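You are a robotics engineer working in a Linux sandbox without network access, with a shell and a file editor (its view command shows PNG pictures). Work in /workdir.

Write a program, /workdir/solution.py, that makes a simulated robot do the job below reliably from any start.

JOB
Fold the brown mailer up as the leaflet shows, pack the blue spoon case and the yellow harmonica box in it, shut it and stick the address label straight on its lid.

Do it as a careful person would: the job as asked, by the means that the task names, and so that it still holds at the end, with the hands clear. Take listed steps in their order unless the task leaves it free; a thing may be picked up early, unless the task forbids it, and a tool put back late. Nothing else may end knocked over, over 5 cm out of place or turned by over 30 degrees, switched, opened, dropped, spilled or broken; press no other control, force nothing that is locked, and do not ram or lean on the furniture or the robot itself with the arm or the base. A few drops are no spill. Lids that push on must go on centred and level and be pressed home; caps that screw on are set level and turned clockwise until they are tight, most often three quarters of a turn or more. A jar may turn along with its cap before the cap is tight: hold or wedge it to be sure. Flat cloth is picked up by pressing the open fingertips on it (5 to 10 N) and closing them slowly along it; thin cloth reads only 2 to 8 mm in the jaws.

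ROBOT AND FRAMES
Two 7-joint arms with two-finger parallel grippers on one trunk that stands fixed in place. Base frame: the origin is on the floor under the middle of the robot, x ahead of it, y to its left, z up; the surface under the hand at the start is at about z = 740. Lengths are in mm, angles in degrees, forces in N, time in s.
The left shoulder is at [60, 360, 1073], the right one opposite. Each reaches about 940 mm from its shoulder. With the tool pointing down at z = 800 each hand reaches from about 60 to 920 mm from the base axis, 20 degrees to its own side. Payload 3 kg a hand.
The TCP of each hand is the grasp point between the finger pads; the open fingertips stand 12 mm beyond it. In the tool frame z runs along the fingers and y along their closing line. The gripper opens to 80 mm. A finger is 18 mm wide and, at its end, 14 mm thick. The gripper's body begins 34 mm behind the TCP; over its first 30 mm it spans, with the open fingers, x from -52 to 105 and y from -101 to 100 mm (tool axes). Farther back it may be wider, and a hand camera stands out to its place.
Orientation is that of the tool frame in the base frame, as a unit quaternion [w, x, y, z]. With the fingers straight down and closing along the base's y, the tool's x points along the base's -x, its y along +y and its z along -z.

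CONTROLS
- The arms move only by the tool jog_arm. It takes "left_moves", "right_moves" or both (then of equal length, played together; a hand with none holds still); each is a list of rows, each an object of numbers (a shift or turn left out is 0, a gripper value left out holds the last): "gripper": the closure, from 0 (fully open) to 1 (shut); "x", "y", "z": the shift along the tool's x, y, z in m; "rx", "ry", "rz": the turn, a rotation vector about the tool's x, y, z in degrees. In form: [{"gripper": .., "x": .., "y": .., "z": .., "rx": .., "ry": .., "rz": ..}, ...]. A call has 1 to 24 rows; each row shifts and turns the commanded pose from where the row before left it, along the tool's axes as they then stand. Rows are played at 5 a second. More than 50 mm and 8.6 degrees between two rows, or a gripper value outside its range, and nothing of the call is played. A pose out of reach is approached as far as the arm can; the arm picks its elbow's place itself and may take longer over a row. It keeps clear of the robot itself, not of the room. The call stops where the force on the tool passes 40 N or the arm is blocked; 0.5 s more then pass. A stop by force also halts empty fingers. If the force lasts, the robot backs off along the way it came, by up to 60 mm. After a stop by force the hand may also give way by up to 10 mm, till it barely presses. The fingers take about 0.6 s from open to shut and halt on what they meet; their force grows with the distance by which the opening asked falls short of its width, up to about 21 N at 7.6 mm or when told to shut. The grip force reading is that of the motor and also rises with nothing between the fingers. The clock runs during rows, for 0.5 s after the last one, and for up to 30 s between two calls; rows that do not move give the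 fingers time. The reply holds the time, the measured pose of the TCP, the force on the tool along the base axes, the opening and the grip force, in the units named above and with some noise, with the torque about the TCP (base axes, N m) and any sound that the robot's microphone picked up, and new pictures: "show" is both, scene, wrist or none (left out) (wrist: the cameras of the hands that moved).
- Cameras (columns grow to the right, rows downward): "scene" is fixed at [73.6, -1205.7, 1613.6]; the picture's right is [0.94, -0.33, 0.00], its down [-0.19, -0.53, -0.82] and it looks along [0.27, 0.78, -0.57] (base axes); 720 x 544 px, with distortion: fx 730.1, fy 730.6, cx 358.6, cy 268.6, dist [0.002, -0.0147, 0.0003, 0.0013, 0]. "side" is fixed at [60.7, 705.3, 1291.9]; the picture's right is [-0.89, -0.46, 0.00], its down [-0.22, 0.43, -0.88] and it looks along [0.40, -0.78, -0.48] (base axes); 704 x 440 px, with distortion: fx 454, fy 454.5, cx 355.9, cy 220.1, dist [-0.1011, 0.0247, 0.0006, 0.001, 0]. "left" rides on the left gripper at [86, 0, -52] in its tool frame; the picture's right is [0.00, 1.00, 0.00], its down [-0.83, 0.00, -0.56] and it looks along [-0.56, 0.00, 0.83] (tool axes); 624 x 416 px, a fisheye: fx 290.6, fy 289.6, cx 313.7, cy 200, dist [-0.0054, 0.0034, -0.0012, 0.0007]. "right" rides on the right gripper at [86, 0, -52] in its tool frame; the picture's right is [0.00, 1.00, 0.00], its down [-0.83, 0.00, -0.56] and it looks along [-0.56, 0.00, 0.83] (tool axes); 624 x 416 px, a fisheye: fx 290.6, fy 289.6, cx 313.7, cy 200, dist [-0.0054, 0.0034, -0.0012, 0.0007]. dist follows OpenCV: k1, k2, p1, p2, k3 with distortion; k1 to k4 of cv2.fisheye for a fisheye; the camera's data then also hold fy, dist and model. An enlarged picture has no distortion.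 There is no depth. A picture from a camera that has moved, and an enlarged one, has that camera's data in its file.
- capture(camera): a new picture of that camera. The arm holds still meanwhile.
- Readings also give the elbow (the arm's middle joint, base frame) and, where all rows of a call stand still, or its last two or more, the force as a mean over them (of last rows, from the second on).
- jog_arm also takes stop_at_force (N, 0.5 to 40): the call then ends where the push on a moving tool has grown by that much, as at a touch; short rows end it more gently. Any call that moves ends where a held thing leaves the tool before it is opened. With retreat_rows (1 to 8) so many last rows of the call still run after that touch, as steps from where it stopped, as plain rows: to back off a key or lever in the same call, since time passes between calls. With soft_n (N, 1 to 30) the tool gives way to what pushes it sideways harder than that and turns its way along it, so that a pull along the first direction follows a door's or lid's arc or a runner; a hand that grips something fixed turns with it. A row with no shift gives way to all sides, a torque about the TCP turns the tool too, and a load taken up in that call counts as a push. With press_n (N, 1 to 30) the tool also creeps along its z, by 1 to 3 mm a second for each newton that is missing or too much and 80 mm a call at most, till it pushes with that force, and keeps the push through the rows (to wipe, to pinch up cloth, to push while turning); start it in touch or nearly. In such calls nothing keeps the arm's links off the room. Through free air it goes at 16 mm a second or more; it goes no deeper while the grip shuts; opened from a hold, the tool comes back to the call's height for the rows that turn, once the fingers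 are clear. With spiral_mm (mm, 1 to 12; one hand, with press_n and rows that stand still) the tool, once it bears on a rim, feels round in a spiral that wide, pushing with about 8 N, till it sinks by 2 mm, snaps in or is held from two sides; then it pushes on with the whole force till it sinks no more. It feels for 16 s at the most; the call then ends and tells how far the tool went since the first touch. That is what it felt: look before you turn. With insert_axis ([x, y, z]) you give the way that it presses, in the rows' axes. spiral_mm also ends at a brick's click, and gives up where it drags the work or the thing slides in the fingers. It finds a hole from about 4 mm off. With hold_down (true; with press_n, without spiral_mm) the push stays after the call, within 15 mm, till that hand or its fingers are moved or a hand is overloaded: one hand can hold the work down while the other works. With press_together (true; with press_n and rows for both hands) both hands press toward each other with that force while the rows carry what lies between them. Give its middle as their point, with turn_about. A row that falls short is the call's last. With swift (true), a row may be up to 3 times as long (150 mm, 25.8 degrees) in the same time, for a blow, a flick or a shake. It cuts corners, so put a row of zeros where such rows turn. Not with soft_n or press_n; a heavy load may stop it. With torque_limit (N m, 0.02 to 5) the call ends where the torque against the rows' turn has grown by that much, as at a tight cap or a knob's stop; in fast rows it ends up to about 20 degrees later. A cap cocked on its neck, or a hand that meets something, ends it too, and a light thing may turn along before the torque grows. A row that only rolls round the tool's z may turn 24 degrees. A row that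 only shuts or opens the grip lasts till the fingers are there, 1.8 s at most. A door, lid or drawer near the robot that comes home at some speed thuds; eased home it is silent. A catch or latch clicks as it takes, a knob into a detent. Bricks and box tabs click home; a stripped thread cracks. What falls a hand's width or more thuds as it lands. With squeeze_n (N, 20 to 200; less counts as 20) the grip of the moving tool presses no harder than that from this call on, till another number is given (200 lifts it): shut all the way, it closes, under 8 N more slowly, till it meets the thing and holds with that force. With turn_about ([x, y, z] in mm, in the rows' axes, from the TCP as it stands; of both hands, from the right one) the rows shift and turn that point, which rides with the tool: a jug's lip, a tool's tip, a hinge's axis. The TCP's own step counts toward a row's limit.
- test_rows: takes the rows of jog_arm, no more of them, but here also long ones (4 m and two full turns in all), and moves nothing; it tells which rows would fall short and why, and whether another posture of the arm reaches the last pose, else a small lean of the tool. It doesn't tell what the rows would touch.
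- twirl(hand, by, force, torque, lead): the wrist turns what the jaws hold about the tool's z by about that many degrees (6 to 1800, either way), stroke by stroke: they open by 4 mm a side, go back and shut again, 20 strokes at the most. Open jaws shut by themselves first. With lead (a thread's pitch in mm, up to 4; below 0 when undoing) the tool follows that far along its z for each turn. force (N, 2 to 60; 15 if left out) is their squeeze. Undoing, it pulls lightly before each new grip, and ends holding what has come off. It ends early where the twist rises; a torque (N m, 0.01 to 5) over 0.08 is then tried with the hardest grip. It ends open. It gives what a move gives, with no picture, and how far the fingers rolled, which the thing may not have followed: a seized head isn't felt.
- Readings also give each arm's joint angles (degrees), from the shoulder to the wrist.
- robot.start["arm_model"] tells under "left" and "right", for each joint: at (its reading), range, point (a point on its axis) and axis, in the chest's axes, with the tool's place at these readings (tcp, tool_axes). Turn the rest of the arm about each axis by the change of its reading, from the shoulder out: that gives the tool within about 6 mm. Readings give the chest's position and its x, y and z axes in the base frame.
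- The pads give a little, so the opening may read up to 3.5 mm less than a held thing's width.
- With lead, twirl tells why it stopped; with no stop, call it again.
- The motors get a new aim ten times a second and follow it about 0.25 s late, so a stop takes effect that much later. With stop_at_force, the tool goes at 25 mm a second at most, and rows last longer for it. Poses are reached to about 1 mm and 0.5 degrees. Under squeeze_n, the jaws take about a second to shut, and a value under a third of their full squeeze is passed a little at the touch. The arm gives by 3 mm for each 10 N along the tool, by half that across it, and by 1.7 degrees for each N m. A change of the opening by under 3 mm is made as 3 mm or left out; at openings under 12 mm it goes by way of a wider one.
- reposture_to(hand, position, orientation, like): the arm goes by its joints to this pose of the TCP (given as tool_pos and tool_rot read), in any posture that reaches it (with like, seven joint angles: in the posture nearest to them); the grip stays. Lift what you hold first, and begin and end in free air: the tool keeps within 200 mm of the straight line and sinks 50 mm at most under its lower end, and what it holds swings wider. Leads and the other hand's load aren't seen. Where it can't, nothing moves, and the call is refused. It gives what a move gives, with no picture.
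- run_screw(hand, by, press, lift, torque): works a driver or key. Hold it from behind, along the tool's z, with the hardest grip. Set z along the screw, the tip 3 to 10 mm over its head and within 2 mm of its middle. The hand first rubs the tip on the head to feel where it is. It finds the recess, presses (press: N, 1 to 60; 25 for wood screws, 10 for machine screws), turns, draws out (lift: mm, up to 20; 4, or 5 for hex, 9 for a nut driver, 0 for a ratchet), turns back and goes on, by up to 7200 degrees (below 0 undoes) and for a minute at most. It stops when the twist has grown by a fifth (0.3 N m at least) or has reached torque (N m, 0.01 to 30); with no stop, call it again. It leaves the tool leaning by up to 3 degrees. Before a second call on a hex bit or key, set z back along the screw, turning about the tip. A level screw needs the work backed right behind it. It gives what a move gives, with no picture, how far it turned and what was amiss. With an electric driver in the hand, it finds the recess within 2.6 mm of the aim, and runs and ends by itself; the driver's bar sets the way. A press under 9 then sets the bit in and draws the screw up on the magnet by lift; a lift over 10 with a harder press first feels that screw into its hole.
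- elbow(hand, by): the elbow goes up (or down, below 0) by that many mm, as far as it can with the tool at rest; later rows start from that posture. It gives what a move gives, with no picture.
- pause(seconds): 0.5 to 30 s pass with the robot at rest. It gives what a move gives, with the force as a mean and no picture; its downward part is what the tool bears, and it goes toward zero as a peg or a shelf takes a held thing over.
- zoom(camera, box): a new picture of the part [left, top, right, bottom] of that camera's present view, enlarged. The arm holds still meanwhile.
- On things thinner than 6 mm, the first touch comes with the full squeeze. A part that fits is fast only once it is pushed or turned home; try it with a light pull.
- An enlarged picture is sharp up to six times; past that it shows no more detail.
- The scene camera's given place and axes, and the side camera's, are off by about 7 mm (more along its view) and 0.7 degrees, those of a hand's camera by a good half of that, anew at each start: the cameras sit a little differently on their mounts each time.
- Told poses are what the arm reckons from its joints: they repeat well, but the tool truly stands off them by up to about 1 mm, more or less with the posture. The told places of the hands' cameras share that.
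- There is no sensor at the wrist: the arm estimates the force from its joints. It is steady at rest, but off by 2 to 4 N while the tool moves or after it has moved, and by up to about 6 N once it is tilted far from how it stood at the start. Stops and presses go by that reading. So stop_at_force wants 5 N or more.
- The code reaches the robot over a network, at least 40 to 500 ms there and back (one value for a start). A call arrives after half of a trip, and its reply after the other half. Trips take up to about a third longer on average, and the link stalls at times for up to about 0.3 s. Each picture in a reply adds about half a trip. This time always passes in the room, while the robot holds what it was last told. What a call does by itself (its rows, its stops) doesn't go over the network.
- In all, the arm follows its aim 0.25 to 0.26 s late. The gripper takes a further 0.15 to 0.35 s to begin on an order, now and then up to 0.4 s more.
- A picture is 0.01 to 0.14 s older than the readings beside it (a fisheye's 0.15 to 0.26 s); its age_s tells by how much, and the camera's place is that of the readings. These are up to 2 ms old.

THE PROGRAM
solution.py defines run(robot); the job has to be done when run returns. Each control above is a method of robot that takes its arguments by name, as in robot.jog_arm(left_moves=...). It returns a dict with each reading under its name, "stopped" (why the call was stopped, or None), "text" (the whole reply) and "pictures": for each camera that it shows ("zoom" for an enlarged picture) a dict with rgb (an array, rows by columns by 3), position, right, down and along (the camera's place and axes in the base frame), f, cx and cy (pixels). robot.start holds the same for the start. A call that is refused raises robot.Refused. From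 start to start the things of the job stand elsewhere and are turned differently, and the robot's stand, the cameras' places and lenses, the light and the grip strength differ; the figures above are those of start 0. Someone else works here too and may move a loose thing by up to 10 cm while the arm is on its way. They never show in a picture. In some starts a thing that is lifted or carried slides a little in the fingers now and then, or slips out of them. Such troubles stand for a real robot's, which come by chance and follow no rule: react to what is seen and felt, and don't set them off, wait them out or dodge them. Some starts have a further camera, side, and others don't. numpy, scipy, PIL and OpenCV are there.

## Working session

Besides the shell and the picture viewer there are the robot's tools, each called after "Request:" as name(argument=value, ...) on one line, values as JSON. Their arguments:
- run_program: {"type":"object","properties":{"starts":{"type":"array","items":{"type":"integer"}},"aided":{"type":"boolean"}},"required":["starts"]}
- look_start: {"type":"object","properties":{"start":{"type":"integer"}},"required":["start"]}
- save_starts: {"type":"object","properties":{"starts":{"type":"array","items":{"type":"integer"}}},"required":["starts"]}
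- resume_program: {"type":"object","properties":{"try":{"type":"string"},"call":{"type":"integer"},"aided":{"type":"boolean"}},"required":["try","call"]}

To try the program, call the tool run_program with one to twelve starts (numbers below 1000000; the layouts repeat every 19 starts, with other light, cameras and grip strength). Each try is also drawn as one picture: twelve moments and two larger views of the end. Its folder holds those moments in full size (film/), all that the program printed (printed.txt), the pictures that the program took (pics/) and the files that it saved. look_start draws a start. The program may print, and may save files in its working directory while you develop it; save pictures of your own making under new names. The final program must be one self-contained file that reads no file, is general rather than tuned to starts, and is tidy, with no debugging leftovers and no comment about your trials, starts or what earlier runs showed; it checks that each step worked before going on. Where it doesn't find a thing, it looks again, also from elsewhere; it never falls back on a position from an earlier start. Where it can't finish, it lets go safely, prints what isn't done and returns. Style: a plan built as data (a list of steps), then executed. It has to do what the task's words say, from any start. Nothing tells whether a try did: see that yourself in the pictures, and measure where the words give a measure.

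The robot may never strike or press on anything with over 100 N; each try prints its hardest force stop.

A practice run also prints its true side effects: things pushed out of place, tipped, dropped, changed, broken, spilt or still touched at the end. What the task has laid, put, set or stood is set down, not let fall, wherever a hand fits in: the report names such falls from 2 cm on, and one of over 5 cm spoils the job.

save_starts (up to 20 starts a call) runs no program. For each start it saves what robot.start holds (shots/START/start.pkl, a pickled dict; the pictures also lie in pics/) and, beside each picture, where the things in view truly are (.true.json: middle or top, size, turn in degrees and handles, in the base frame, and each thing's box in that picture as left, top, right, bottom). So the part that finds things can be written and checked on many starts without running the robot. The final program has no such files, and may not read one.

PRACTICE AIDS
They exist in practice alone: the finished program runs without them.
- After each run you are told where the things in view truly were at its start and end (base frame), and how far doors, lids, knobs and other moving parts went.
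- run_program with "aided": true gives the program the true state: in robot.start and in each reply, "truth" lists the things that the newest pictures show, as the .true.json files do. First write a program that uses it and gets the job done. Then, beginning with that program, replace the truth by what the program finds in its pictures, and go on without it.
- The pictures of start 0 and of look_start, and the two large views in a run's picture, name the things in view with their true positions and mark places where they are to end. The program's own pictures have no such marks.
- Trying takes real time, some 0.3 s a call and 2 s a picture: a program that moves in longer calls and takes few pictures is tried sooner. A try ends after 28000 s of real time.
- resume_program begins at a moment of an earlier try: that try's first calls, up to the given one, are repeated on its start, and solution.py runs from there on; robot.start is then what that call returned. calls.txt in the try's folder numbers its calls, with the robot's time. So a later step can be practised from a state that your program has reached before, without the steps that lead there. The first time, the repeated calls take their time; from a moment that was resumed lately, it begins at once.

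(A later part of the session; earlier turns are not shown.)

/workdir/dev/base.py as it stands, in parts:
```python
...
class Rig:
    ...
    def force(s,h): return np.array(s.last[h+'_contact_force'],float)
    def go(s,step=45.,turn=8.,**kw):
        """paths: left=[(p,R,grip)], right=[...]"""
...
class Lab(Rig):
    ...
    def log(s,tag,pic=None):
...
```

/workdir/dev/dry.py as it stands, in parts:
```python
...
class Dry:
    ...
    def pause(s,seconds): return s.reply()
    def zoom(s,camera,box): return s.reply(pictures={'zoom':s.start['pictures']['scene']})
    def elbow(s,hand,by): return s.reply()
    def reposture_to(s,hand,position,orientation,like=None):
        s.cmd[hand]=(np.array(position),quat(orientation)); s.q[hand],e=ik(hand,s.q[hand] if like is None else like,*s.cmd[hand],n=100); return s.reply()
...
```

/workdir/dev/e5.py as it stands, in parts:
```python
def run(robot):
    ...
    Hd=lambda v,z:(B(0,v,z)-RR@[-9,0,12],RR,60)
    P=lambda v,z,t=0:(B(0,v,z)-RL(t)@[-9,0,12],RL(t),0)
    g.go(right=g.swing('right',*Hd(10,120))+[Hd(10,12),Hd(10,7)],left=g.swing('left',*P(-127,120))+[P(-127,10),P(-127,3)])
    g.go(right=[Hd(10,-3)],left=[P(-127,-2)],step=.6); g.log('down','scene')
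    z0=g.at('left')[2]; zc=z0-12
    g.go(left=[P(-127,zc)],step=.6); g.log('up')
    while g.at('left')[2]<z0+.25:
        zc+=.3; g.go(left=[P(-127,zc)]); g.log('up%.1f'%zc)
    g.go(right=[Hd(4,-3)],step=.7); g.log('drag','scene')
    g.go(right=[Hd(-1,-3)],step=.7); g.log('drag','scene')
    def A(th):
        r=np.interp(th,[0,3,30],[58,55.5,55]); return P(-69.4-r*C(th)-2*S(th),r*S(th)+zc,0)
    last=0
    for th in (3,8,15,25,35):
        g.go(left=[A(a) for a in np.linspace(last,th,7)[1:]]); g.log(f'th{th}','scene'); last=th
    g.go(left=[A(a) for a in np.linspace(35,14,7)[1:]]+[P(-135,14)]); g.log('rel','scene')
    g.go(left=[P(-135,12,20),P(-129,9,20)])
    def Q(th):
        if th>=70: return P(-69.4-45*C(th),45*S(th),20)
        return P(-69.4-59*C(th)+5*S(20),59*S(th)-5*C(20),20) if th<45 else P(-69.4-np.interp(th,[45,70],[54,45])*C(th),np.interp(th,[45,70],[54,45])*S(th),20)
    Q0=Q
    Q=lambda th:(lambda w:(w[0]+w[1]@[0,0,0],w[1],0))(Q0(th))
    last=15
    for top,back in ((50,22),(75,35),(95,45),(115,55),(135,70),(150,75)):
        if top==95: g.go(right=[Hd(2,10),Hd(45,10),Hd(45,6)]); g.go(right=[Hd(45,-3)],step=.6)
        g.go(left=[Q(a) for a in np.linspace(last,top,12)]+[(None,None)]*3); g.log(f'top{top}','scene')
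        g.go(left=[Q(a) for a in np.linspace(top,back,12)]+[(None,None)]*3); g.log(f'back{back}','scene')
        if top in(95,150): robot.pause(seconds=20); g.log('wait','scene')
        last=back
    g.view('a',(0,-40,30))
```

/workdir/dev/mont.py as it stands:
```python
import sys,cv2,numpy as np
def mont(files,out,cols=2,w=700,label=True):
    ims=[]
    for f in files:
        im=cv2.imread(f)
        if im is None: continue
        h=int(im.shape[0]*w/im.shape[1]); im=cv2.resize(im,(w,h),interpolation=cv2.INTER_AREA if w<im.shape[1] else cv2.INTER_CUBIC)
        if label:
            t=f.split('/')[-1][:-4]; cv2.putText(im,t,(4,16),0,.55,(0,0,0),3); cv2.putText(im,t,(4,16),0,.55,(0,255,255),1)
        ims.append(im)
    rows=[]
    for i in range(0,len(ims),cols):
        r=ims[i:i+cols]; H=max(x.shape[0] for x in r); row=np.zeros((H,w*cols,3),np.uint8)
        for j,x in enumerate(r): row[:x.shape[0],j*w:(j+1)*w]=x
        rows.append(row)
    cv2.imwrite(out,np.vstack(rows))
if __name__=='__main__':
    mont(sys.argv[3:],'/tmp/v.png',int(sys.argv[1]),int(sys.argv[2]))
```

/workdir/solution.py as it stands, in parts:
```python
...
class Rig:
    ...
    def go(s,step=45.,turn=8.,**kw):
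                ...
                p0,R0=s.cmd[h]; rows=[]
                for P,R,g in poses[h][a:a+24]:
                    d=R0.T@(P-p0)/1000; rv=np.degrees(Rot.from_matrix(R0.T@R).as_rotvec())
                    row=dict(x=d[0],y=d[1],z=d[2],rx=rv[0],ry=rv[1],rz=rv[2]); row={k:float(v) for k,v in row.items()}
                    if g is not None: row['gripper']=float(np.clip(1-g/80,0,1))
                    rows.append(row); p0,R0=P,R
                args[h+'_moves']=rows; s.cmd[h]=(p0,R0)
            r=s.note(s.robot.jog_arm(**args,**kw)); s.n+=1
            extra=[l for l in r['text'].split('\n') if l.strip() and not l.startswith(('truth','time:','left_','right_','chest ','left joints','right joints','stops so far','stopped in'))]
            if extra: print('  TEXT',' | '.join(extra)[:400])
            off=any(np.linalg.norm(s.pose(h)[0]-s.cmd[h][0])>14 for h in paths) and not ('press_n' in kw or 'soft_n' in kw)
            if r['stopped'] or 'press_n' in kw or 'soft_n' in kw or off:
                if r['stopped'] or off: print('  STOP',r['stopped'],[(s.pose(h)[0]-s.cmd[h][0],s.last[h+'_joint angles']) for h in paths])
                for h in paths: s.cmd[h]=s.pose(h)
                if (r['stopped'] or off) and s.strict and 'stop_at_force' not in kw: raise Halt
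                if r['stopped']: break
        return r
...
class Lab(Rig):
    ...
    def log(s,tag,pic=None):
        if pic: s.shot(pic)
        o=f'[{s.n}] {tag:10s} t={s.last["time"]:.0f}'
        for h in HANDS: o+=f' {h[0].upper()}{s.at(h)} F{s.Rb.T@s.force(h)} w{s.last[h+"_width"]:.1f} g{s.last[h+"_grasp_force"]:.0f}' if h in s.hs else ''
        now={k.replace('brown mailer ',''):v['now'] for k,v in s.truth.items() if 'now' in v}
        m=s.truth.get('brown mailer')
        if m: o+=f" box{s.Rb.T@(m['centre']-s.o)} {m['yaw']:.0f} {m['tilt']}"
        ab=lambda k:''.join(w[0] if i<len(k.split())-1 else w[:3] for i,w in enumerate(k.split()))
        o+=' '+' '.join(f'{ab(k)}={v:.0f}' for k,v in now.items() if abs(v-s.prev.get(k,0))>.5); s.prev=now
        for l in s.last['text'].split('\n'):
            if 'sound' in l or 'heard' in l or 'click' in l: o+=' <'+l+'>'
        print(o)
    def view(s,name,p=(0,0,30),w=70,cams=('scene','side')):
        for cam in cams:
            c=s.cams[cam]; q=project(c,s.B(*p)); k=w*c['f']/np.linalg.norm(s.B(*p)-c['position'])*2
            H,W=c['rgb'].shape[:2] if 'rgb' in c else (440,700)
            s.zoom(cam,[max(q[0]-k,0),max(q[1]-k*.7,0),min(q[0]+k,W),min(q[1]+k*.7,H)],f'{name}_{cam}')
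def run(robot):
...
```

Request:
run_program(starts=[10], aided=true)

```text
start 10: the program ran to its end; ended at 141 s after 54 calls; force stops 0; side effects: sold box is still touched; picture: runs/023_start10/film.png
truly, at the start (base frame, mm): brown mailer middle [423.0, 22.0, 741.0], turned -108.0 degrees; blue spoon case middle [384.0, 392.0, 756.0], turned -146.0 degrees; brown mailer inside top [426.0, 20.0, 743.0], turned -108.0 degrees; yellow harmonica box middle [429.0, 317.0, 757.0], turned -153.0 degrees; address label middle [398.0, -409.0, 815.0], turned -118.0 degrees; sold tray middle [406.0, 354.0, 745.0], turned -149.0 degrees; mailer leaflet middle [856.0, -1.0, 873.0], turned -94.0 degrees; brown mailer tuck flap middle [683.0, -63.0, 741.0], turned to -0.0 degrees (shut 90.0, open 0.0); brown mailer right lid wing middle [566.0, -144.0, 741.0], turned to 0.0 degrees (shut 90.0, open 0.0); brown mailer left inner wall middle [484.0, 210.0, 741.0], turned to 0.0 degrees (shut 90.0, open 0.0); brown mailer lid middle [599.0, -35.0, 741.0], turned to 0.0 degrees (shut 90.0, open 0.0); brown mailer left wall top middle [474.0, 179.0, 741.0], turned to 0.0 degrees (shut 90.0, open 0.0); brown mailer left outer wall middle [463.0, 148.0, 741.0], turned to 0.0 degrees (shut 90.0, open 0.0); brown mailer left front ear middle [374.0, 172.0, 741.0], turned to -0.0 degrees (shut 90.0, open 0.0); brown mailer right back ear middle [471.0, -129.0, 741.0], turned to 0.0 degrees (shut 90.0, open 0.0); brown mailer back wall middle [512.0, -7.0, 741.0], turned to -0.0 degrees (shut 90.0, open 0.0)
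truly, at the end (base frame, mm): brown mailer middle [417.0, 25.0, 741.0], turned -108.0 degrees; blue spoon case middle [384.0, 392.0, 756.0], turned -146.0 degrees; brown mailer inside top [421.0, 24.0, 743.0], turned -108.0 degrees; yellow harmonica box middle [429.0, 317.0, 757.0], turned -153.0 degrees; address label middle [398.0, -409.0, 815.0], turned -118.0 degrees; brown mailer back wall middle [507.0, -4.0, 741.0], turned to 0.0 degrees (shut 90.0, open 0.0); brown mailer front wall middle [329.0, 54.0, 742.0], turned to 0.2 degrees (shut 90.0, open 0.0); brown mailer right back ear middle [466.0, -125.0, 742.0], turned to 0.0 degrees (shut 90.0, open 0.0); brown mailer lid middle [594.0, -32.0, 741.0], turned to -0.0 degrees (shut 90.0, open 0.0); brown mailer left back ear middle [545.0, 119.0, 742.0], turned to 0.0 degrees (shut 90.0, open 0.0); brown mailer right front ear middle [290.0, -69.0, 742.0], turned to -0.0 degrees (shut 90.0, open 0.0); brown mailer left front ear middle [369.0, 176.0, 742.0], turned to -0.0 degrees (shut 90.0, open 0.0); brown mailer right outer wall middle [377.0, -101.0, 742.0], turned to 0.0 degrees (shut 90.0, open 0.0); brown mailer left outer wall middle [458.0, 152.0, 742.0], turned to 0.0 degrees (shut 90.0, open 0.0); brown mailer right wall top middle [366.0, -133.0, 742.0], turned to -0.0 degrees (shut 90.0, open 0.0); brown mailer left wall top middle [468.0, 183.0, 742.0], turned to -0.0 degrees (shut 90.0, open 0.0)
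truly, parts that move: brown mailer tuck flap turns from 90 (shut) to 0 (open) degrees: -0 at the start, -0 to -0 on the way, -0 at the end; brown mailer right lid wing turns from 90 (shut) to 0 (open) degrees: 0 at the start, 0 to 0 on the way, 0 at the end; brown mailer left inner wall turns from 90 (shut) to 0 (open) degrees: 0 at the start, 0 to 0 on the way, 0 at the end; brown mailer lid turns from 90 (shut) to 0 (open) degrees: 0 at the start, 0 to 0 on the way, -0 at the end; brown mailer left wall top turns from 90 (shut) to 0 (open) degrees: 0 at the start, 0 to 0 on the way, -0 at the end; brown mailer left outer wall turns from 90 (shut) to 0 (open) degrees: 0 at the start, 0 to 0 on the way, 0 at the end; brown mailer left front ear turns from 90 (shut) to 0 (open) degrees: -0 at the start, -0 to -0 on the way, -0 at the end; brown mailer right back ear turns from 90 (shut) to 0 (open) degrees: 0 at the start, 0 to 0 on the way, 0 at the end
15. ] w59.9 g0 box[-0.4 -5.4  1. ] -108 0 fwal=12
[17] th25       t=29 L[  -0.4 -129.7   37. ] F[ 0.6 -0.4 -1.3] w0.0 g23 R[-0.6  2.9 17.9] F[ 5.1  7.  15.5] w59.9 g0 box[-0.4 -5.4  1. ] -108 0 fwal=0
[19] th35       t=32 L[  -0.3 -124.8   45.2] F[-0.6  1.  -1.4] w0.0 g23 R[-0.6  2.8 17.8] F[ 5.1  6.7 15.5] w59.9 g0 box[-0.4 -5.4  1. ] -108 0 
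[21] rel        t=35 L[   0.  -144.4   26.6] F[ 1.6 -0.5 -1.8] w0.0 g23 R[-0.7  2.7 17.8] F[ 4.6  6.6 15.3] w59.9 g0 box[-0.4 -5.4  1. ] -108 0 
[24] top50      t=41 L[   0.2 -115.9   48.4] F[ 0.4 -0.9  0.4] w0.0 g22 R[-0.4  2.1 18. ] F[ 3.4  5.8 16.4] w59.9 g0 box[-0.  -6.3  1. ] -108 0 
[26] back22     t=46 L[  -0.1 -135.2   25.6] F[0.2 0.7 1.8] w0.0 g23 R[-0.3  2.  17.9] F[ 3.7  5.8 16.1] w59.9 g0 box[-0.  -6.3  1. ] -108 0 
[28] top75      t=50 L[  0.1 -94.1  51.9] F[ 0.3 -2.   0. ] w0.0 g23 R[-0.4  2.  17.9] F[ 3.4  5.5 16.2] w59.9 g0 box[-0.  -6.3  1. ] -108 0 
[30] back35     t=55 L[  -0.5 -128.9   37.9] F[-0.7 -0.8 -0.6] w0.0 g23 R[-0.4  1.9 17.9] F[ 3.   5.5 15.9] w59.9 g0 box[-0.  -6.3  1. ] -108 0 
[34] top95      t=65 L[  0.3 -77.8  53.3] F[-0.1 -1.5  1.1] w0.0 g23 R[ 0.3 44.3 17.9] F[ 6.4 -1.3 19. ] w59.9 g0 box[-1.  -6.6  1. ] -108 0 
[36] back45     t=69 L[   0.1 -120.5   47.1] F[ 0.1 -0.6  1.1] w0.0 g23 R[ 0.2 44.3 17.9] F[ 6.3 -1.  18.9] w59.9 g0 box[-1.  -6.6  1. ] -108 0 
[37] wait       t=69 L[   0.1 -120.5   47.1] F[ 0.1 -0.6  1.1] w0.0 g23 R[ 0.2 44.3 17.9] F[ 6.3 -1.  18.9] w59.9 g0 box[-1.  -6.6  1. ] -108 0 
[39] top115     t=95 L[ -0.1 -63.   49.6] F[ 0.4 -0.2 -0.4] w0.0 g22 R[-0.3 44.5 17.9] F[ 4.8 -0.8 18.2] w59.9 g0 box[-1.  -6.6  1. ] -108 0 
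[41] back55     t=100 L[  -0.1 -110.7   50.6] F[ 0.2 -0.5  0.6] w0.0 g22 R[-0.3 44.5 17.9] F[ 4.7 -0.4 18.3] w59.9 g1 box[-1.  -6.6  1. ] -108 0 
[43] top135     t=104 L[  0.2 -50.9  40.2] F[ 0.9 -0.6  0.8] w0.0 g23 R[-0.3 44.5 17.9] F[ 4.5 -0.4 18.4] w59.9 g0 box[-1.  -6.6  1. ] -108 0 
[45] back70     t=109 L[  0.5 -97.8  51.4] F[-1.1 -1.5 -0.7] w0.0 g23 R[-0.4 44.5 18. ] F[ 4.6 -0.3 18.1] w59.9 g0 box[-1.  -6.6  1. ] -108 0 
[47] top150     t=113 L[  0.3 -43.7  31.4] F[-1.1 -0.7 -1.1] w0.0 g23 R[-0.4 44.5 18. ] F[ 4.6 -0.5 18.2] w59.9 g0 box[-1.  -6.6  1. ] -108 0 
[49] back75     t=118 L[ -0.  -93.8  52. ] F[ 0.9 -0.6  1.7] w0.0 g22 R[-0.4 44.5 18. ] F[ 4.3 -0.3 18.2] w59.9 g0 box[-1.  -6.6  1. ] -108 0 
[50] wait       t=118 L[ -0.  -93.8  52. ] F[ 0.9 -0.6  1.7] w0.0 g22 R[-0.4 44.5 18. ] F[ 4.3 -0.3 18.2] w59.9 g0 box[-1.  -6.6  1. ] -108 0
```

```bash
cd /workdir; head -9 runs/023_start10/printed.txt | cut -c1-150 | tail -5
```

```text
[9] drag       t=19 L[  -0.2 -136.6   13.9] F[2.1 0.8 0. ] w0.0 g23 R[-0.5  3.1 17.9] F[ 4.7  7.2 15. ] w59.9 g0 box[-0.4 -5.4  1. ] -108 0 
[11] th3        t=21 L[   0.1 -136.1   15.9] F[ 0.8 -5.2 -0.7] w0.0 g23 R[-0.5  3.  17.9] F[ 5.   7.2 15.1] w59.9 g0 box[-0.4 -5.4  1. ] -108 0 fwal=2
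[13] th8        t=24 L[  -0.2 -135.7   20.2] F[-0.1 -4.8 -2.5] w0.0 g22 R[-0.5  3.  17.9] F[ 5.1  7.6 15.2] w59.9 g0 box[-0.4 -5.4  1. ] -108 0 fwal=6
[15] th15       t=27 L[  -0.  -134.8   26.9] F[ 0.5 -4.1 -3. ] w0.0 g23 R[-0.5  3.  17.9] F[ 5.1  7.7 15. ] w59.9 g0 box[-0.4 -5.4  1. ] -108 0 fwal=1
[17] th25       t=29 L[  -0.4 -129.7   37. ] F[ 0.6 -0.4 -1.3] w0.0 g23 R[-0.6  2.9 17.9] F[ 5.1  7.  15.5] w59.9 g0 box[-0.4 -5.4  1. ] -108 0 fwal=0
```

```bash
cd /workdir; python3 - <<'E'
s=open('dev/e5.py').read()
s=s.replace("""    g.go(right=[Hd(4,-3)],step=.7); g.log('drag','scene')
    g.go(right=[Hd(-1,-3)],step=.7); g.log('drag','scene')
""","""    vc=-127
    while (g.Rb.T@g.force('left'))[1]>-10.5 and vc<-110:
        vc+=2; g.go(left=[P(vc,zc)],step=.7); g.log('adv%.0f'%vc)
""")
s=s.replace("r=np.interp(th,[0,3,30],[58,55.5,55]); return P(-69.4-r*C(th)-2*S(th),r*S(th)+zc,0)","r=-64-vc; return P(-64-r*C(th),r*S(th)+zc,0)")
s=s.replace("-69.4","-64").replace("P(-135,14)","P(-130,14)").replace("P(-135,12,20),P(-129,9,20)","P(-130,12,20),P(-124,9,20)").replace("Hd(2,10)","Hd(10,10)")
s=s.replace("    last=15\n","    last=15\n    if g.truth['brown mailer front wall']['now']<8: return\n")
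open('dev/e5.py','w').write(s)
E
cat dev/base.py dev/e5.py > solution.py
```

```text
(no output)
```

Request:
run_program(starts=[10], aided=true)

```text
start 10: the program crashed; ended at 36 s after 21 calls; force stops 1, the hardest at 40 N; side effects: none; picture: runs/024_start10/film.png
truly, at the start (base frame, mm): brown mailer middle [423.0, 22.0, 741.0], turned -108.0 degrees; blue spoon case middle [384.0, 392.0, 756.0], turned -146.0 degrees; brown mailer inside top [426.0, 20.0, 743.0], turned -108.0 degrees; yellow harmonica box middle [429.0, 317.0, 757.0], turned -153.0 degrees; address label middle [398.0, -409.0, 815.0], turned -118.0 degrees; sold tray middle [406.0, 354.0, 745.0], turned -149.0 degrees; mailer leaflet middle [856.0, -1.0, 873.0], turned -94.0 degrees; brown mailer tuck flap middle [683.0, -63.0, 741.0], turned to -0.0 degrees (shut 90.0, open 0.0); brown mailer right lid wing middle [566.0, -144.0, 741.0], turned to 0.0 degrees (shut 90.0, open 0.0); brown mailer left inner wall middle [484.0, 210.0, 741.0], turned to 0.0 degrees (shut 90.0, open 0.0); brown mailer lid middle [599.0, -35.0, 741.0], turned to 0.0 degrees (shut 90.0, open 0.0); brown mailer left wall top middle [474.0, 179.0, 741.0], turned to 0.0 degrees (shut 90.0, open 0.0); brown mailer left outer wall middle [463.0, 148.0, 741.0], turned to 0.0 degrees (shut 90.0, open 0.0); brown mailer left front ear middle [374.0, 172.0, 741.0], turned to -0.0 degrees (shut 90.0, open 0.0); brown mailer right back ear middle [471.0, -129.0, 741.0], turned to 0.0 degrees (shut 90.0, open 0.0); brown mailer back wall middle [512.0, -7.0, 741.0], turned to -0.0 degrees (shut 90.0, open 0.0)
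truly, at the end (base frame, mm): brown mailer middle [431.0, 20.0, 741.0], turned -108.0 degrees; blue spoon case middle [384.0, 392.0, 756.0], turned -146.0 degrees; brown mailer inside top [435.0, 19.0, 743.0], turned -108.0 degrees; yellow harmonica box middle [429.0, 317.0, 757.0], turned -153.0 degrees; address label middle [398.0, -409.0, 815.0], turned -118.0 degrees; brown mailer front wall middle [342.0, 48.0, 744.0], turned to 4.6 degrees (shut 90.0, open 0.0); brown mailer back wall middle [520.0, -9.0, 741.0], turned to -0.0 degrees (shut 90.0, open 0.0); brown mailer left outer wall middle [471.0, 146.0, 742.0], turned to 0.1 degrees (shut 90.0, open 0.0); brown mailer right outer wall middle [390.0, -107.0, 742.0], turned to 0.1 degrees (shut 90.0, open 0.0); brown mailer left front ear middle [382.0, 170.0, 744.0], turned to 0.0 degrees (shut 90.0, open 0.0); brown mailer right front ear middle [304.0, -74.0, 744.0], turned to 0.0 degrees (shut 90.0, open 0.0); brown mailer left back ear middle [558.0, 114.0, 742.0], turned to 0.0 degrees (shut 90.0, open 0.0); brown mailer right back ear middle [479.0, -131.0, 742.0], turned to 0.0 degrees (shut 90.0, open 0.0); brown mailer left wall top middle [481.0, 178.0, 742.0], turned to -0.0 degrees (shut 90.0, open 0.0); brown mailer right wall top middle [380.0, -138.0, 742.0], turned to -0.0 degrees (shut 90.0, open 0.0); brown mailer lid middle [607.0, -37.0, 741.0], turned to 0.0 degrees (shut 90.0, open 0.0)
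truly, parts that move: brown mailer tuck flap turns from 90 (shut) to 0 (open) degrees: -0 at the start, -0 to -0 on the way, -0 at the end; brown mailer right lid wing turns from 90 (shut) to 0 (open) degrees: 0 at the start, 0 to 0 on the way, 0 at the end; brown mailer left inner wall turns from 90 (shut) to 0 (open) degrees: 0 at the start, 0 to 0 on the way, 0 at the end; brown mailer lid turns from 90 (shut) to 0 (open) degrees: 0 at the start, 0 to 0 on the way, 0 at the end; brown mailer left wall top turns from 90 (shut) to 0 (open) degrees: 0 at the start, 0 to 0 on the way, -0 at the end; brown mailer left outer wall turns from 90 (shut) to 0 (open) degrees: 0 at the start, 0 to 0.1 on the way, 0.1 at the end; brown mailer left front ear turns from 90 (shut) to 0 (open) degrees: -0 at the start, -0 to -0 on the way, 0 at the end; brown mailer right back ear turns from 90 (shut) to 0 (open) degrees: 0 at the start, 0 to 0 on the way, 0 at the end
t=14 L[   0.2 -134.4   13.3] F[-1.4  0.1  0.6] w0.0 g23 R[ 0.2  9.5 17.9] F[ 7.8 -0.8 18.9] w59.9 g0 box[0. 0. 1.] -108 0 
[7] adv-123    t=16 L[   0.  -132.1   13.7] F[ 0.2 -0.8 -0.9] w0.0 g23 R[ 0.1  9.6 17.9] F[ 7.2 -0.7 18.9] w59.9 g0 box[0. 0. 1.] -108 0 
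[8] adv-121    t=17 L[   0.3 -130.7   13.8] F[ 0.1 -2.4  0. ] w0.0 g22 R[-0.1  9.7 17.9] F[ 7.2  0.  18.1] w59.9 g0 box[0. 0. 1.] -108 0 
[9] adv-119    t=19 L[   0.4 -129.9   13.5] F[-3.1 -7.3  1.7] w0.0 g22 R[-0.2 10.2 18.1] F[ 6.1 -0.3 17.8] w59.9 g0 box[-0.3  1.   1. ] -108 0 
[10] adv-117    t=20 L[  -0.4 -128.9   13.8] F[-1.3 -8.2  0.7] w0.0 g23 R[-0.9 10.9 17.8] F[ 3.4  0.8 17. ] w59.9 g0 box[-0.6  1.9  1. ] -108 0 
[11] adv-115    t=22 L[  -0.5 -127.1   13.4] F[ -0.2 -10.1   2.2] w0.0 g22 R[-1.  12.1 18.2] F[ 3.4  4.1 16.5] w60.2 g0 box[0.  3.2 1. ] -108 0 
[12] adv-113    t=23 L[  -0.1 -126.2   13.5] F[ -1.5 -11.9   3.2] w0.0 g23 R[-1.  12.7 18.1] F[ 2.8  5.7 15.2] w60.2 g0 box[-0.3  4.1  1. ] -108 0 
[14] th3        t=25 L[  -0.  -125.5   15.4] F[-0.5 -9.4 -2.1] w0.0 g23 R[-1.  13.1 18.1] F[ 2.6  6.2 15.3] w60.2 g0 box[-0.6  5.1  1. ] -108 0 fwal=2
[16] th8        t=28 L[  -0.1 -125.3   18.8] F[-1.4 -9.5 -2.7] w0.0 g22 R[-1.  13.1 18.1] F[ 3.   6.3 15. ] w60.2 g0 box[-0.6  5.1  1. ] -108 0 fwal=5
[18] th15       t=31 L[   0.1 -123.8   25. ] F[  0.2 -11.3  -2.6] w0.0 g22 R[-1.  13.5 18.1] F[ 3.4  7.  15.6] w60.2 g0 box[-0.6  5.1  1. ] -108 0 fwal=11
[20] th25       t=33 L[  -0.5 -121.5   32.6] F[  0.2 -11.   -2.3] w0.0 g22 R[-1.2 13.9 18.1] F[ 2.6  7.7 15.3] w60.2 g0 box[-0.9  6.   1. ] -108 0 fwal=19
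  STOP stopped in row 6 (right hand): the force on the tool passed its limit at 40 N (the readings are from after the stop); the commanded pose is now the measured one [(array([-5.9,  1.9, -4.9]), [25.4, 18.0, 18.1, 153.9, -30.1, 10.9, 54.1])]
Traceback (most recent call last):
  File "solution.py", line 160, in run
    g.go(left=[A(a) for a in np.linspace(last,th,7)[1:]]); g.log(f'th{th}','scene'); last=th
    ~~~~^^^^^^^^^^^^^^^^^^^^^^^^^^^^^^^^^^^^^^^^^^^^^^^^^
  File "solution.py", line 65, in go
    if (r['stopped'] or off) and s.strict and 'stop_at_force' not in kw: raise Halt
                                                                         ^^^^^^^^^^
<run_path>.Halt
```

```bash
cd /workdir; python3 dev/mont.py 3 600 shots/{3,4,5,10,11,13}/pics/000_scene.png
```

```text
(no output)
```

View /tmp/v.png

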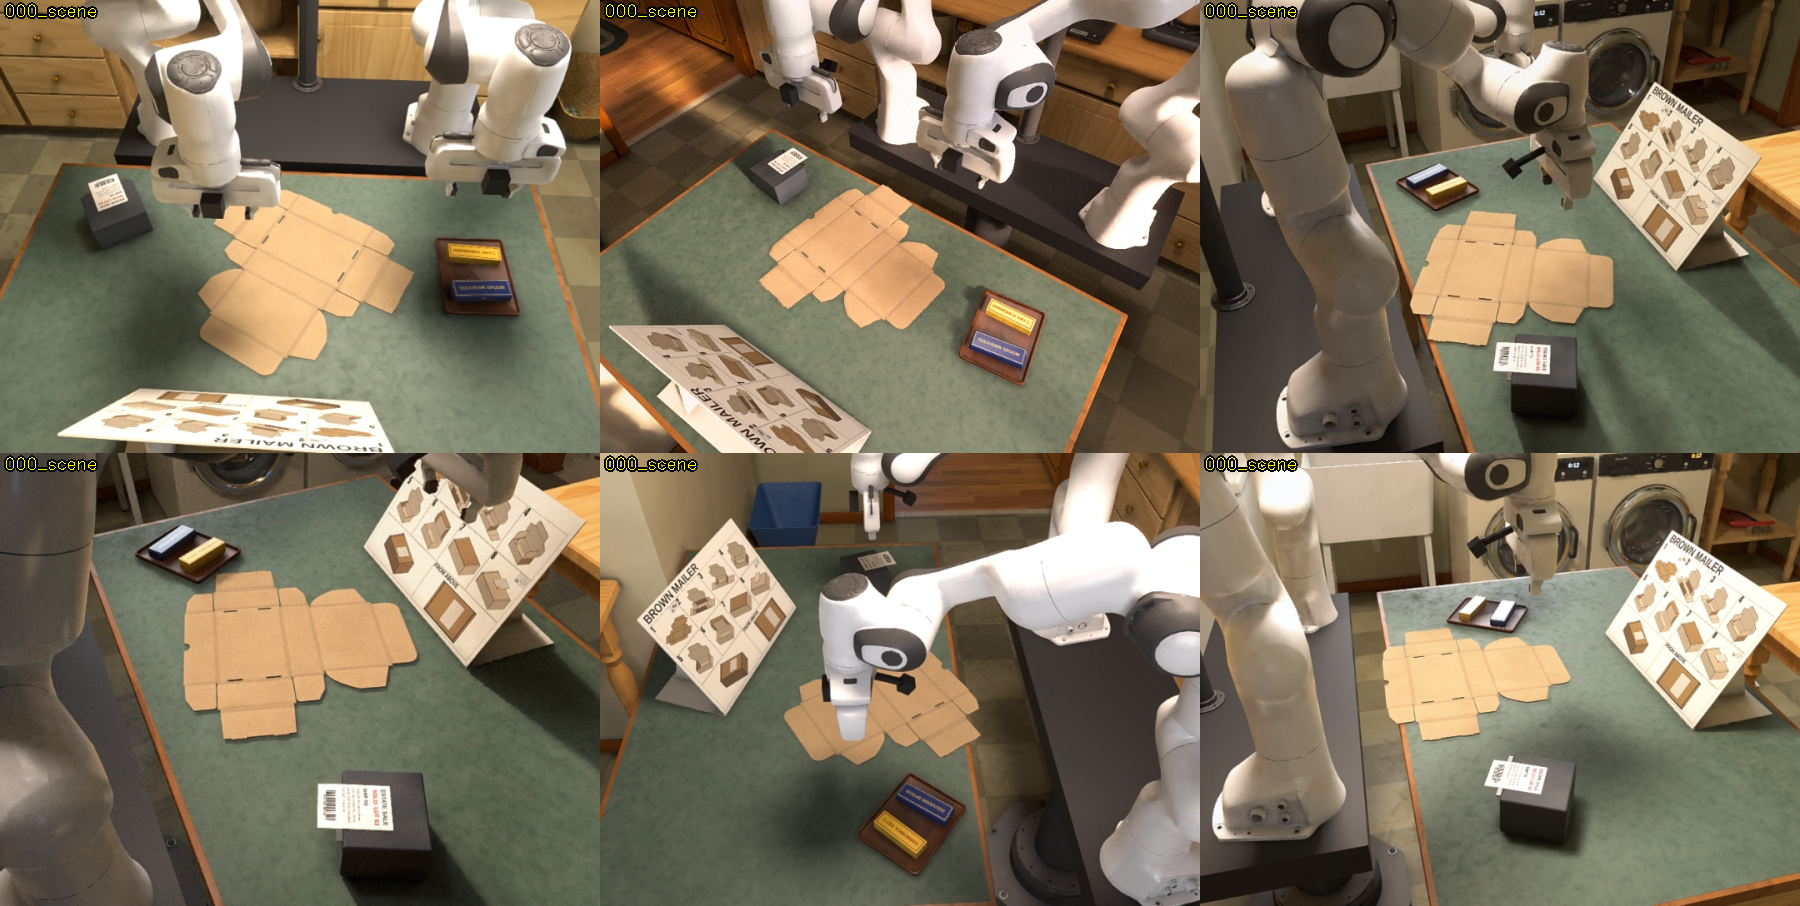

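```bash
mkdir -p /workdir/src; cd /workdir; cat > src/a_motion.py <<'E'
import math
from collections import namedtuple

import cv2
import numpy as np
from scipy.spatial.transform import Rotation

HANDS = ("left", "right")
SIDE = {"left": -1, "right": 1}
HAND = {-1: "left", 1: "right"}
UP = np.array([0.0, 0.0, 1.0])

Pose = namedtuple("Pose", "p R width")


class Trouble(Exception):
    """A step did not do what it should."""


def sin(deg):
    return np.sin(np.radians(deg))


def cos(deg):
    return np.cos(np.radians(deg))


def turn(x=0.0, y=0.0, z=0.0):
    """Rotation matrix of a rotation vector given in degrees."""
    return Rotation.from_rotvec([x, y, z], degrees=True).as_matrix()


def turn_of(R):
    return Rotation.from_matrix(R).as_rotvec(degrees=True)


def wrap(deg, period=360.0):
    return (deg + period / 2) % period - period / 2


def attitude(camera, lean=(0.0, 0.0)):
    """Fingers down, hand camera toward the azimuth `camera`, wrist leant along `lean` (degrees)."""
    return turn(-lean[1], lean[0]) @ turn(z=camera) @ np.diag([1.0, -1.0, -1.0])


class Arms:
    """Turns lists of tool poses into jog rows and keeps the commanded poses."""

    def __init__(self, robot):
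        self.robot = robot
        self.state = robot.start
        self.aim = {h: self.pose(h) for h in HANDS}

    def pose(self, hand):
        w, x, y, z = self.state[hand + "_tool_rot"]
        return Pose(np.array(self.state[hand + "_tool_pos"], float),
                    Rotation.from_quat([x, y, z, w]).as_matrix(), self.state[hand + "_width"])

    def force(self, hand):
        return np.array(self.state[hand + "_contact_force"], float)

    def call(self, control, **arguments):
        reply = getattr(self.robot, control)(**arguments)
        if "left_tool_pos" in reply:
            self.state = reply
        return reply

    def move(self, paths, step=45.0, **options):
        """Play the paths ({hand: [Pose]}) together, at most `step` mm a row."""
        stops = {h: [] for h in paths}
        last = dict(self.aim)
        for i in range(max(map(len, paths.values()))):
            goal = {h: path[min(i, len(path) - 1)] for h, path in paths.items()}
            swing = {h: turn_of(last[h].R.T @ g.R) for h, g in goal.items()}
            rows = max(max(np.linalg.norm(g.p - last[h].p) / step, np.linalg.norm(swing[h]) / 8.0)
                       for h, g in goal.items())
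            rows = max(1, math.ceil(rows - 1e-6))
            for h, g in goal.items():
                a = last[h]
                stops[h] += [Pose(a.p + (g.p - a.p) * k / rows, a.R @ turn(*swing[h] * k / rows), g.width)
                             for k in range(1, rows + 1)]
                last[h] = g
        count = len(next(iter(stops.values())))
        size = math.ceil(count / math.ceil(count / 24))
        for first in range(0, count, size):
            moves = {h + "_moves": [self.row(h, s) for s in stops[h][first:first + size]] for h in paths}
            reply = self.call("jog_arm", **moves, **options)
            astray = [h for h in paths if np.linalg.norm(self.pose(h).p - self.aim[h].p) > 16]
            if reply["stopped"] or astray or "commanded pose is now" in reply["text"]:
                self.settle()
                raise Trouble(reply["stopped"] or "an arm fell short of its pose")

    def row(self, hand, goal):
        at = self.aim[hand]
        numbers = np.r_[at.R.T @ (goal.p - at.p) / 1000, turn_of(at.R.T @ goal.R)]
        row = dict(zip(("x", "y", "z", "rx", "ry", "rz"), map(float, numbers)))
        if goal.width is not None:
            row["gripper"] = float(np.clip(1 - goal.width / 80, 0, 1))
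        self.aim[hand] = goal
        return row

    def settle(self):
        """After a stop the arms aim where they stand."""
        self.aim = {h: self.pose(h)._replace(width=None) for h in HANDS}

    def shifted(self, hand, shift, width=None):
        at = self.aim[hand]
        return Pose(at.p + shift, at.R, width)

    def swing(self, hand, goal, parts=6):
        """A straight path on which the wrist rolls the way that its last joint allows."""
        def split(R):
            axis = np.cross(-UP, R[:, 2])
            size = np.linalg.norm(axis)
            tilt = axis / (size + 1e-12) * math.degrees(math.atan2(size, -R[2, 2]))
            x = turn(*-tilt) @ R[:, 0]
            roll = SIDE[hand] * math.degrees(math.atan2(-x[1], -x[0]))
            return np.r_[tilt, 180 + SIDE[hand] * (wrap(roll - 80) + 80)]
        at = self.aim[hand]
        a, b = split(at.R), split(goal.R)
        path = []
        for f in np.linspace(0, 1, parts + 1)[1:]:
            c = a + (b - a) * f
            path.append(Pose(at.p + (goal.p - at.p) * f, turn(*c[:3]) @ attitude(c[3]), goal.width))
        return path

    def travel(self, goals, height):
        """Up to the height, across, and down to the goals ({hand: Pose})."""
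        paths = {}
        for hand, goal in goals.items():
            at = self.aim[hand]
            top = Pose(np.r_[at.p[:2], max(at.p[2], height)], at.R, None)
            self.aim[hand] = top
            across = self.swing(hand, goal._replace(p=np.r_[goal.p[:2], max(goal.p[2], height)]))
            self.aim[hand] = at
            paths[hand] = [top] + across + [goal]
        self.move(paths)


E
cat > src/dev_lab.py <<'E'
import json
from PIL import Image
np.set_printoptions(precision=1, suppress=True, linewidth=170)
def save(p,name):
    Image.fromarray(p['rgb']).save(name+'.png')
    json.dump({k:(v.tolist() if hasattr(v,'tolist') else v) for k,v in p.items() if k!='rgb'},open(name+'.json','w'))
def project(c,P):
    d=np.asarray(P,float)-np.asarray(c['position'])
    x,y,z=d@np.asarray(c['right']),d@np.asarray(c['down']),d@np.asarray(c['along'])
    k=c.get('dist'); m=c.get('model')
    if m=='fisheye':
        r=np.hypot(x,y)+1e-9; t=np.arctan2(r,z); t2=t*t
        td=t*(1+t2*(k[0]+t2*(k[1]+t2*(k[2]+t2*k[3])))); a,b=x/r*td,y/r*td
    else:
        z=np.maximum(z,1e-3); a,b=x/z,y/z
        if m=='radial':
            r2=np.minimum(a*a+b*b,2); g=1+r2*(k[0]+r2*(k[1]+r2*k[4]))
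            a,b=a*g+2*k[2]*a*b+k[3]*(r2+2*a*a),b*g+k[2]*(r2+2*b*b)+2*k[3]*a*b
    return np.stack([c['cx']+c['f']*a,c['cy']+c.get('fy',c['f'])*b],-1)
class Lab(Arms):
    def __init__(s,robot):
        super().__init__(robot); s.truth={}; s.n=0; s.prev={}; s.cams={}; s.note(robot.start); s.heard=[]
    def note(s,r):
        s.cams.update(r.get('pictures') or {})
        t=r.get('truth')
        if t:
            if isinstance(t,dict): t=t.get('things',t)
            for x in t: s.truth[x['name']]=x
    def call(s,control,**a):
        r=super().call(control,**a); s.n+=1; s.note(r)
        extra=[l for l in r['text'].split('\n') if l.strip() and not l.startswith(('truth','time:','left_','right_','chest ','left joints','right joints','stops so far'))]
        if extra and control not in('capture','zoom'): print(f'  TEXT[{s.n}]',' | '.join(extra)[:300])
        return r
    def look(s):
        for c in ('scene','side'):
            try: s.call('capture',camera=c)
            except s.robot.Refused: pass
    def true_box(s):
        m=s.truth['brown mailer']; return Frame(m['centre'][0],m['centre'][1],m['yaw'])
    def log(s,tag,F,pic=True,hs=HANDS,q=False):
        if pic is True: s.look()
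        elif pic: s.call('capture',camera=pic)
        o=f'[{s.n}] {tag:8s}'
        for h in hs:
            o+=f' {h[0].upper()}{F.local(s.pose(h).p)} F{(F.R.T@s.force(h)).round().astype(int)} w{s.state[h+"_width"]:.0f}'
            if q: o+=f' q{np.round(s.state[h+"_joint angles"]).astype(int)}'
        now={k.replace('brown mailer ',''):v['now'] for k,v in s.truth.items() if 'now' in v}
        m=s.truth.get('brown mailer')
        if m: o+=f" box{F.local(np.array(m['centre'],float)).round().astype(int)} {m['yaw']:.0f} {m.get('tilt')}"
        ab=lambda k:''.join(w[0] if i<len(k.split())-1 else w[:3] for i,w in enumerate(k.split()))
        o+=' '+' '.join(f'{ab(k)}={v:.0f}' for k,v in now.items() if abs(v-s.prev.get(k,0))>.9); s.prev.update({k:v for k,v in now.items() if abs(v-s.prev.get(k,0))>.9})
        print(o.replace('  ',' ').replace('[ ','['))
    def view(s,name,P,w=170,cams=('scene','side')):
        for cam in cams:
            if cam not in s.cams: continue
            c=s.cams[cam]; q=project(c,P); k=w*c['f']/np.linalg.norm(P-c['position'])
            H,W=c['rgb'].shape[:2]
            box=[max(q[0]-k,0),max(q[1]-k*.8,0),min(q[0]+k,W),min(q[1]+k*.8,H)]
            save(s.call('zoom',camera=cam,box=[int(b) for b in box])['pictures']['zoom'],f'{name}_{cam}')
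E
cat > src/b_frame.py <<'E'
TABLE = 740.0
TIP = 12.0          # the fingertips stand this far beyond the TCP
BOARD = 2.8


class Frame:
    """A place on the table: u along the mailer's length, v toward its lid, z above the table."""

    def __init__(self, x, y, yaw):
        self.origin = np.array([x, y, TABLE])
        self.yaw = yaw
        self.R = turn(z=yaw)

    def world(self, point):
        return self.origin + np.asarray(point, float) @ self.R.T

    def local(self, point):
        return (point - self.origin) @ self.R

    def tool(self, point, camera, lean=(0, 0), width=None, contact=(0, 0, TIP), side=1):
        """The tool pose that puts its point `contact` at `point`; side -1 mirrors it in u."""
        R = attitude(camera, lean)
        p = np.asarray(point, float) - R @ contact
        if side < 0:
            p, R = p * [-1, 1, 1], np.diag([-1, 1, 1]) @ R @ np.diag([1, -1, 1])
        return Pose(self.world(p), self.R @ R, width)


E
cat > src/t1.py <<'E'
def arc(hinge, radius, angle, sign):
    return hinge[0] + sign * radius * cos(angle), hinge[1] + radius * sin(angle)

def press(g, hand, pose_at, depth=6.0):
    g.move({hand: [pose_at(4)]}, step=15); g.move({hand: [pose_at(-depth)]}, step=.7)

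def front_wall(g, F):
    hold = lambda dz: F.tool((0, 30, BOARD + dz), -90, (0, 42), 60, (-9, 0, TIP))
    push = lambda v, z, t=0: F.tool((0, v, z), -90, (0, -t), 0, (-9, 0, TIP))
    g.travel({'right': hold(20), 'left': push(-131, 20)}, 860)
    g.move({'right': [hold(4)], 'left': [push(-131, 4)]}, step=10)
    g.move({'right': [hold(-7)], 'left': [push(-131, -3)]}, step=.7); g.log('down', F, 0, q=True)
    z0 = F.local(g.pose('left').p)[2] - TIP; z = z0
    g.move({'left': [push(-131, z)]}, step=.7)
    while F.local(g.pose('left').p)[2] - TIP < z0 + .25:
        z += .3; g.move({'left': [push(-131, z)]})
    v = -131
    while (F.R.T @ g.force('left'))[1] > -9 and v < -105:
        v += 2.5; g.move({'left': [push(v, z)]}, step=.8)
    g.log('load', F, 0)
    hv = F.local(g.pose('left').p)[1] + 9 + 59; r = hv - v
    A = lambda a: push(*arc((hv, z), r, a, -1))
    g.move({'left': [A(a) for a in (1.5, 3, 6, 10, 15, 20, 25, 30, 35, 40, 44)]}); g.log('lift', F, 'scene')
    g.move({'left': [A(a) for a in (38, 32, 26)] + [push(*arc((hv, z), 62, 20, -1)), push(-132, 18)]}); g.log('rel', F, 'scene')
    Q = lambda a: push(*arc((-64, BOARD), np.interp(a, [0, 40, 70], [55, 55, 45]), a, -1), 20)
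    g.move({'left': [push(-130, 10, 20), push(-122, 9, 20)]})
    g.move({'left': [Q(a) for a in np.arange(12, 91, 6)]}); g.log('90', F, 'scene')
    g.move({'left': [Q(a) for a in np.arange(96, 121, 6)] + [Q(120)]}); g.log('120', F, 'scene')
    g.move({'left': [Q(a) for a in np.arange(114, 70, -8)]}); g.log('back', F, 'scene', q=True)
    g.move({'right': [hold(10)]}, step=3)

def drag(g, F, G):
    at = lambda H, dz: H.tool((0, 50, BOARD + dz), -90, width=80)
    g.travel({'right': at(F, 20)}, 860); press(g, 'right', lambda dz: at(F, dz), 3.5); g.log('press', F, 0)
    g.move({'right': [at(G, -3.5)]}, step=8); g.move({'right': [at(G, 3)]}, step=1.5); g.move({'right': [at(G, 100)]}); g.log('dragged', G, 'scene')

def run(robot):
    g = Lab(robot); F = g.true_box()
    drag(g, F, Frame(385, -60, -90)); F = g.true_box()
    front_wall(g, F)
    g.call('pause', seconds=15); g.log('wait', F)
    g.view('a', F.world((0, -40, 30)))
E
cat > b.sh <<'E'
#!/bin/bash
cd /workdir; cat src/a_motion.py src/b_frame.py src/dev_lab.py $(for f in "$@"; do echo src/$f.py; done) > solution.py
E
chmod +x b.sh; ./b.sh t1; python3 dev/dry.py 10 -v | grep DRY| cut -c1-170 | tail -12
```

```text
  DRY 22 {'left': array([ 29.,  24.,  12., 150., -40.,   8.,  62.])} 46 ('w7', 'cam')
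  DRY 23 {'left': array([ 18.,  18.,  24., 151., -30.,  14.,  52.])} 45 ('w7', 'cam')
  DRY 24 {'left': array([ 27.,  18.,  16., 156., -38.,   8.,  62.])} 46 ('w7', 'cam')
  DRY short 25 ('left', 1, 9, array([ 85.,  27., -41., 150., -83., -10., 115.])) 3
  DRY 25 {'left': array([ 85.,  29., -41., 148., -83., -10., 115.])} 55 ('wrist', 'wrist')
  DRY short 26 ('left', 0, 31, array([ 85.,  28., -42., 148., -84., -10., 115.])) 12
  DRY 26 {'left': array([107.,  45., -67., 145., -79., -29., 119.])} 35 ('wrist', 'fore2')
  DRY gap 27 (np.float64(13.011808993793466), 'wrist', 'fore2')
  DRY 27 {'left': array([100.,  43., -62., 141., -81., -26., 119.])} 13 ('wrist', 'fore2')
  DRY gap 28 (np.float64(17.475037467088697), 'wrist', 'fore2')
  DRY 28 {'left': array([108.,  42., -66., 148., -75., -26., 114.])} 17 ('wrist', 'fore2')
  DRY 29 {'right': array([ 15.,  44.,  21., 106.,  20.,  61.,  37.])} 50 ('wrist', 'wrist')
```

Request:
run_program(starts=[10], aided=true)

```text
start 10: the program ran to its end; ended at 77 s after 35 calls; force stops 0; side effects: none; picture: runs/025_start10/film.png
truly, at the start (base frame, mm): brown mailer middle [423.0, 22.0, 741.0], turned -108.0 degrees; blue spoon case middle [384.0, 392.0, 756.0], turned -146.0 degrees; brown mailer inside top [426.0, 20.0, 743.0], turned -108.0 degrees; yellow harmonica box middle [429.0, 317.0, 757.0], turned -153.0 degrees; address label middle [398.0, -409.0, 815.0], turned -118.0 degrees; sold tray middle [406.0, 354.0, 745.0], turned -149.0 degrees; mailer leaflet middle [856.0, -1.0, 873.0], turned -94.0 degrees; brown mailer tuck flap middle [683.0, -63.0, 741.0], turned to -0.0 degrees (shut 90.0, open 0.0); brown mailer right lid wing middle [566.0, -144.0, 741.0], turned to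 0.0 degrees (shut 90.0, open 0.0); brown mailer left inner wall middle [484.0, 210.0, 741.0], turned to 0.0 degrees (shut 90.0, open 0.0); brown mailer lid middle [599.0, -35.0, 741.0], turned to 0.0 degrees (shut 90.0, open 0.0); brown mailer left wall top middle [474.0, 179.0, 741.0], turned to 0.0 degrees (shut 90.0, open 0.0); brown mailer left outer wall middle [463.0, 148.0, 741.0], turned to 0.0 degrees (shut 90.0, open 0.0); brown mailer left front ear middle [374.0, 172.0, 741.0], turned to -0.0 degrees (shut 90.0, open 0.0); brown mailer right back ear middle [471.0, -129.0, 741.0], turned to 0.0 degrees (shut 90.0, open 0.0); brown mailer back wall middle [512.0, -7.0, 741.0], turned to -0.0 degrees (shut 90.0, open 0.0)
truly, at the end (base frame, mm): brown mailer middle [415.0, -1.0, 741.0], turned -106.0 degrees; blue spoon case middle [384.0, 392.0, 756.0], turned -146.0 degrees; brown mailer inside top [419.0, -2.0, 743.0], turned -106.0 degrees; yellow harmonica box middle [429.0, 317.0, 757.0], turned -153.0 degrees; address label middle [398.0, -409.0, 815.0], turned -118.0 degrees; brown mailer front wall middle [327.0, 24.0, 750.0], turned to 17.3 degrees (shut 90.0, open 0.0); brown mailer back wall middle [505.0, -27.0, 742.0], turned to 0.0 degrees (shut 90.0, open 0.0); brown mailer right front ear middle [293.0, -100.0, 750.0], turned to 0.0 degrees (shut 90.0, open 0.0); brown mailer left front ear middle [363.0, 147.0, 750.0], turned to 0.0 degrees (shut 90.0, open 0.0); brown mailer right outer wall middle [379.0, -129.0, 742.0], turned to 0.1 degrees (shut 90.0, open 0.0); brown mailer left outer wall middle [452.0, 127.0, 742.0], turned to 0.0 degrees (shut 90.0, open 0.0); brown mailer right back ear middle [469.0, -150.0, 742.0], turned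 to 0.0 degrees (shut 90.0, open 0.0); brown mailer left back ear middle [539.0, 97.0, 742.0], turned to 0.2 degrees (shut 90.0, open 0.0); brown mailer lid middle [594.0, -52.0, 742.0], turned to -0.0 degrees (shut 90.0, open 0.0); brown mailer right wall top middle [370.0, -161.0, 742.0], turned to -0.0 degrees (shut 90.0, open 0.0); brown mailer left wall top middle [461.0, 158.0, 742.0], turned to -0.0 degrees (shut 90.0, open 0.0)
truly, parts that move: brown mailer tuck flap turns from 90 (shut) to 0 (open) degrees: -0 at the start, -0 to -0 on the way, -0 at the end; brown mailer right lid wing turns from 90 (shut) to 0 (open) degrees: 0 at the start, 0 to 0 on the way, 0 at the end; brown mailer left inner wall turns from 90 (shut) to 0 (open) degrees: 0 at the start, 0 to 0 on the way, 0 at the end; brown mailer lid turns from 90 (shut) to 0 (open) degrees: 0 at the start, 0 to 0 on the way, -0 at the end; brown mailer left wall top turns from 90 (shut) to 0 (open) degrees: 0 at the start, 0 to 0 on the way, -0 at the end; brown mailer left outer wall turns from 90 (shut) to 0 (open) degrees: 0 at the start, 0 to 0.1 on the way, 0 at the end; brown mailer left front ear turns from 90 (shut) to 0 (open) degrees: -0 at the start, -0 to -0 on the way, 0 at the end; brown mailer right back ear turns from 90 (shut) to 0 (open) degrees: 0 at the start, 0 to 0 on the way, 0 at the end
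[3] press  L[-354.7 -30.9 297.8] F[1 0 0] w80 R[0.1 50.4 15.2] F[5 -1 11] w80 box[0 0 1] -108 0 
[7] dragged L[-428.9 118.6 297.6] F[-1 1 0] w80 R[0.1 50.3 114. ] F[1 0 1] w80 box[-59 27  1] -106 0 
[10] down   L[ 0.1 -140.5  13.1] F[-1 0 8] w0 q[36 23 11 152 -39  7 69] R[0.3 31.9 17.8] F[9 -4 27] w60 q[15 43 19 109 20 60 33] box[0 0 1] -106 0 
[18] load   L[-0.8 -126.8  13.8] F[0 -9 2] w0 R[-1. 35. 17.9] F[4 2 23] w60 box[-1 4 1] -106 0 
[20] lift   L[-0.6 -112.3  51.5] F[-1 -11  2] w0 R[-1. 36.1 17.8] F[4 4 21] w60 box[-1 5 1] -106 0 fwal=40
[22] rel   L[-0.1 -141.8  31.2] F[0 0 -2] w0 R[-1. 36.1 17.8] F[4 4 22] w60 box[-1 5 1] -106 0 fwal=17
[25] 90    L[0.1 -77.6 56.9] F[-1 -1 0] w0 R[-1.1 36.1 17.8] F[4 4 23] w60 box[-1 5 1] -106 0 
[27] 120   L[0.2 -55.2 50.7] F[-1 0 0] w0 R[-1.1 36.1 17.8] F[4 4 22] w60 box[-1 5 1] -106 0 
[29] back   L[0.3 -89.6 55. ] F[0 1 0] w0 q[99 28 -52 151 -59 -11 98] R[-1.1 36.1 17.8] F[4 5 22] w60 q[15 44 18 109 20 60 34] box[-1 5 1] -106 0 
[33] wait   L[0.2 -89.7 55.3] F[0 0 1] w0 R[-0.3 32.1 26.6] F[2 0 2] w60 box[-1 3 1] -106 0
```

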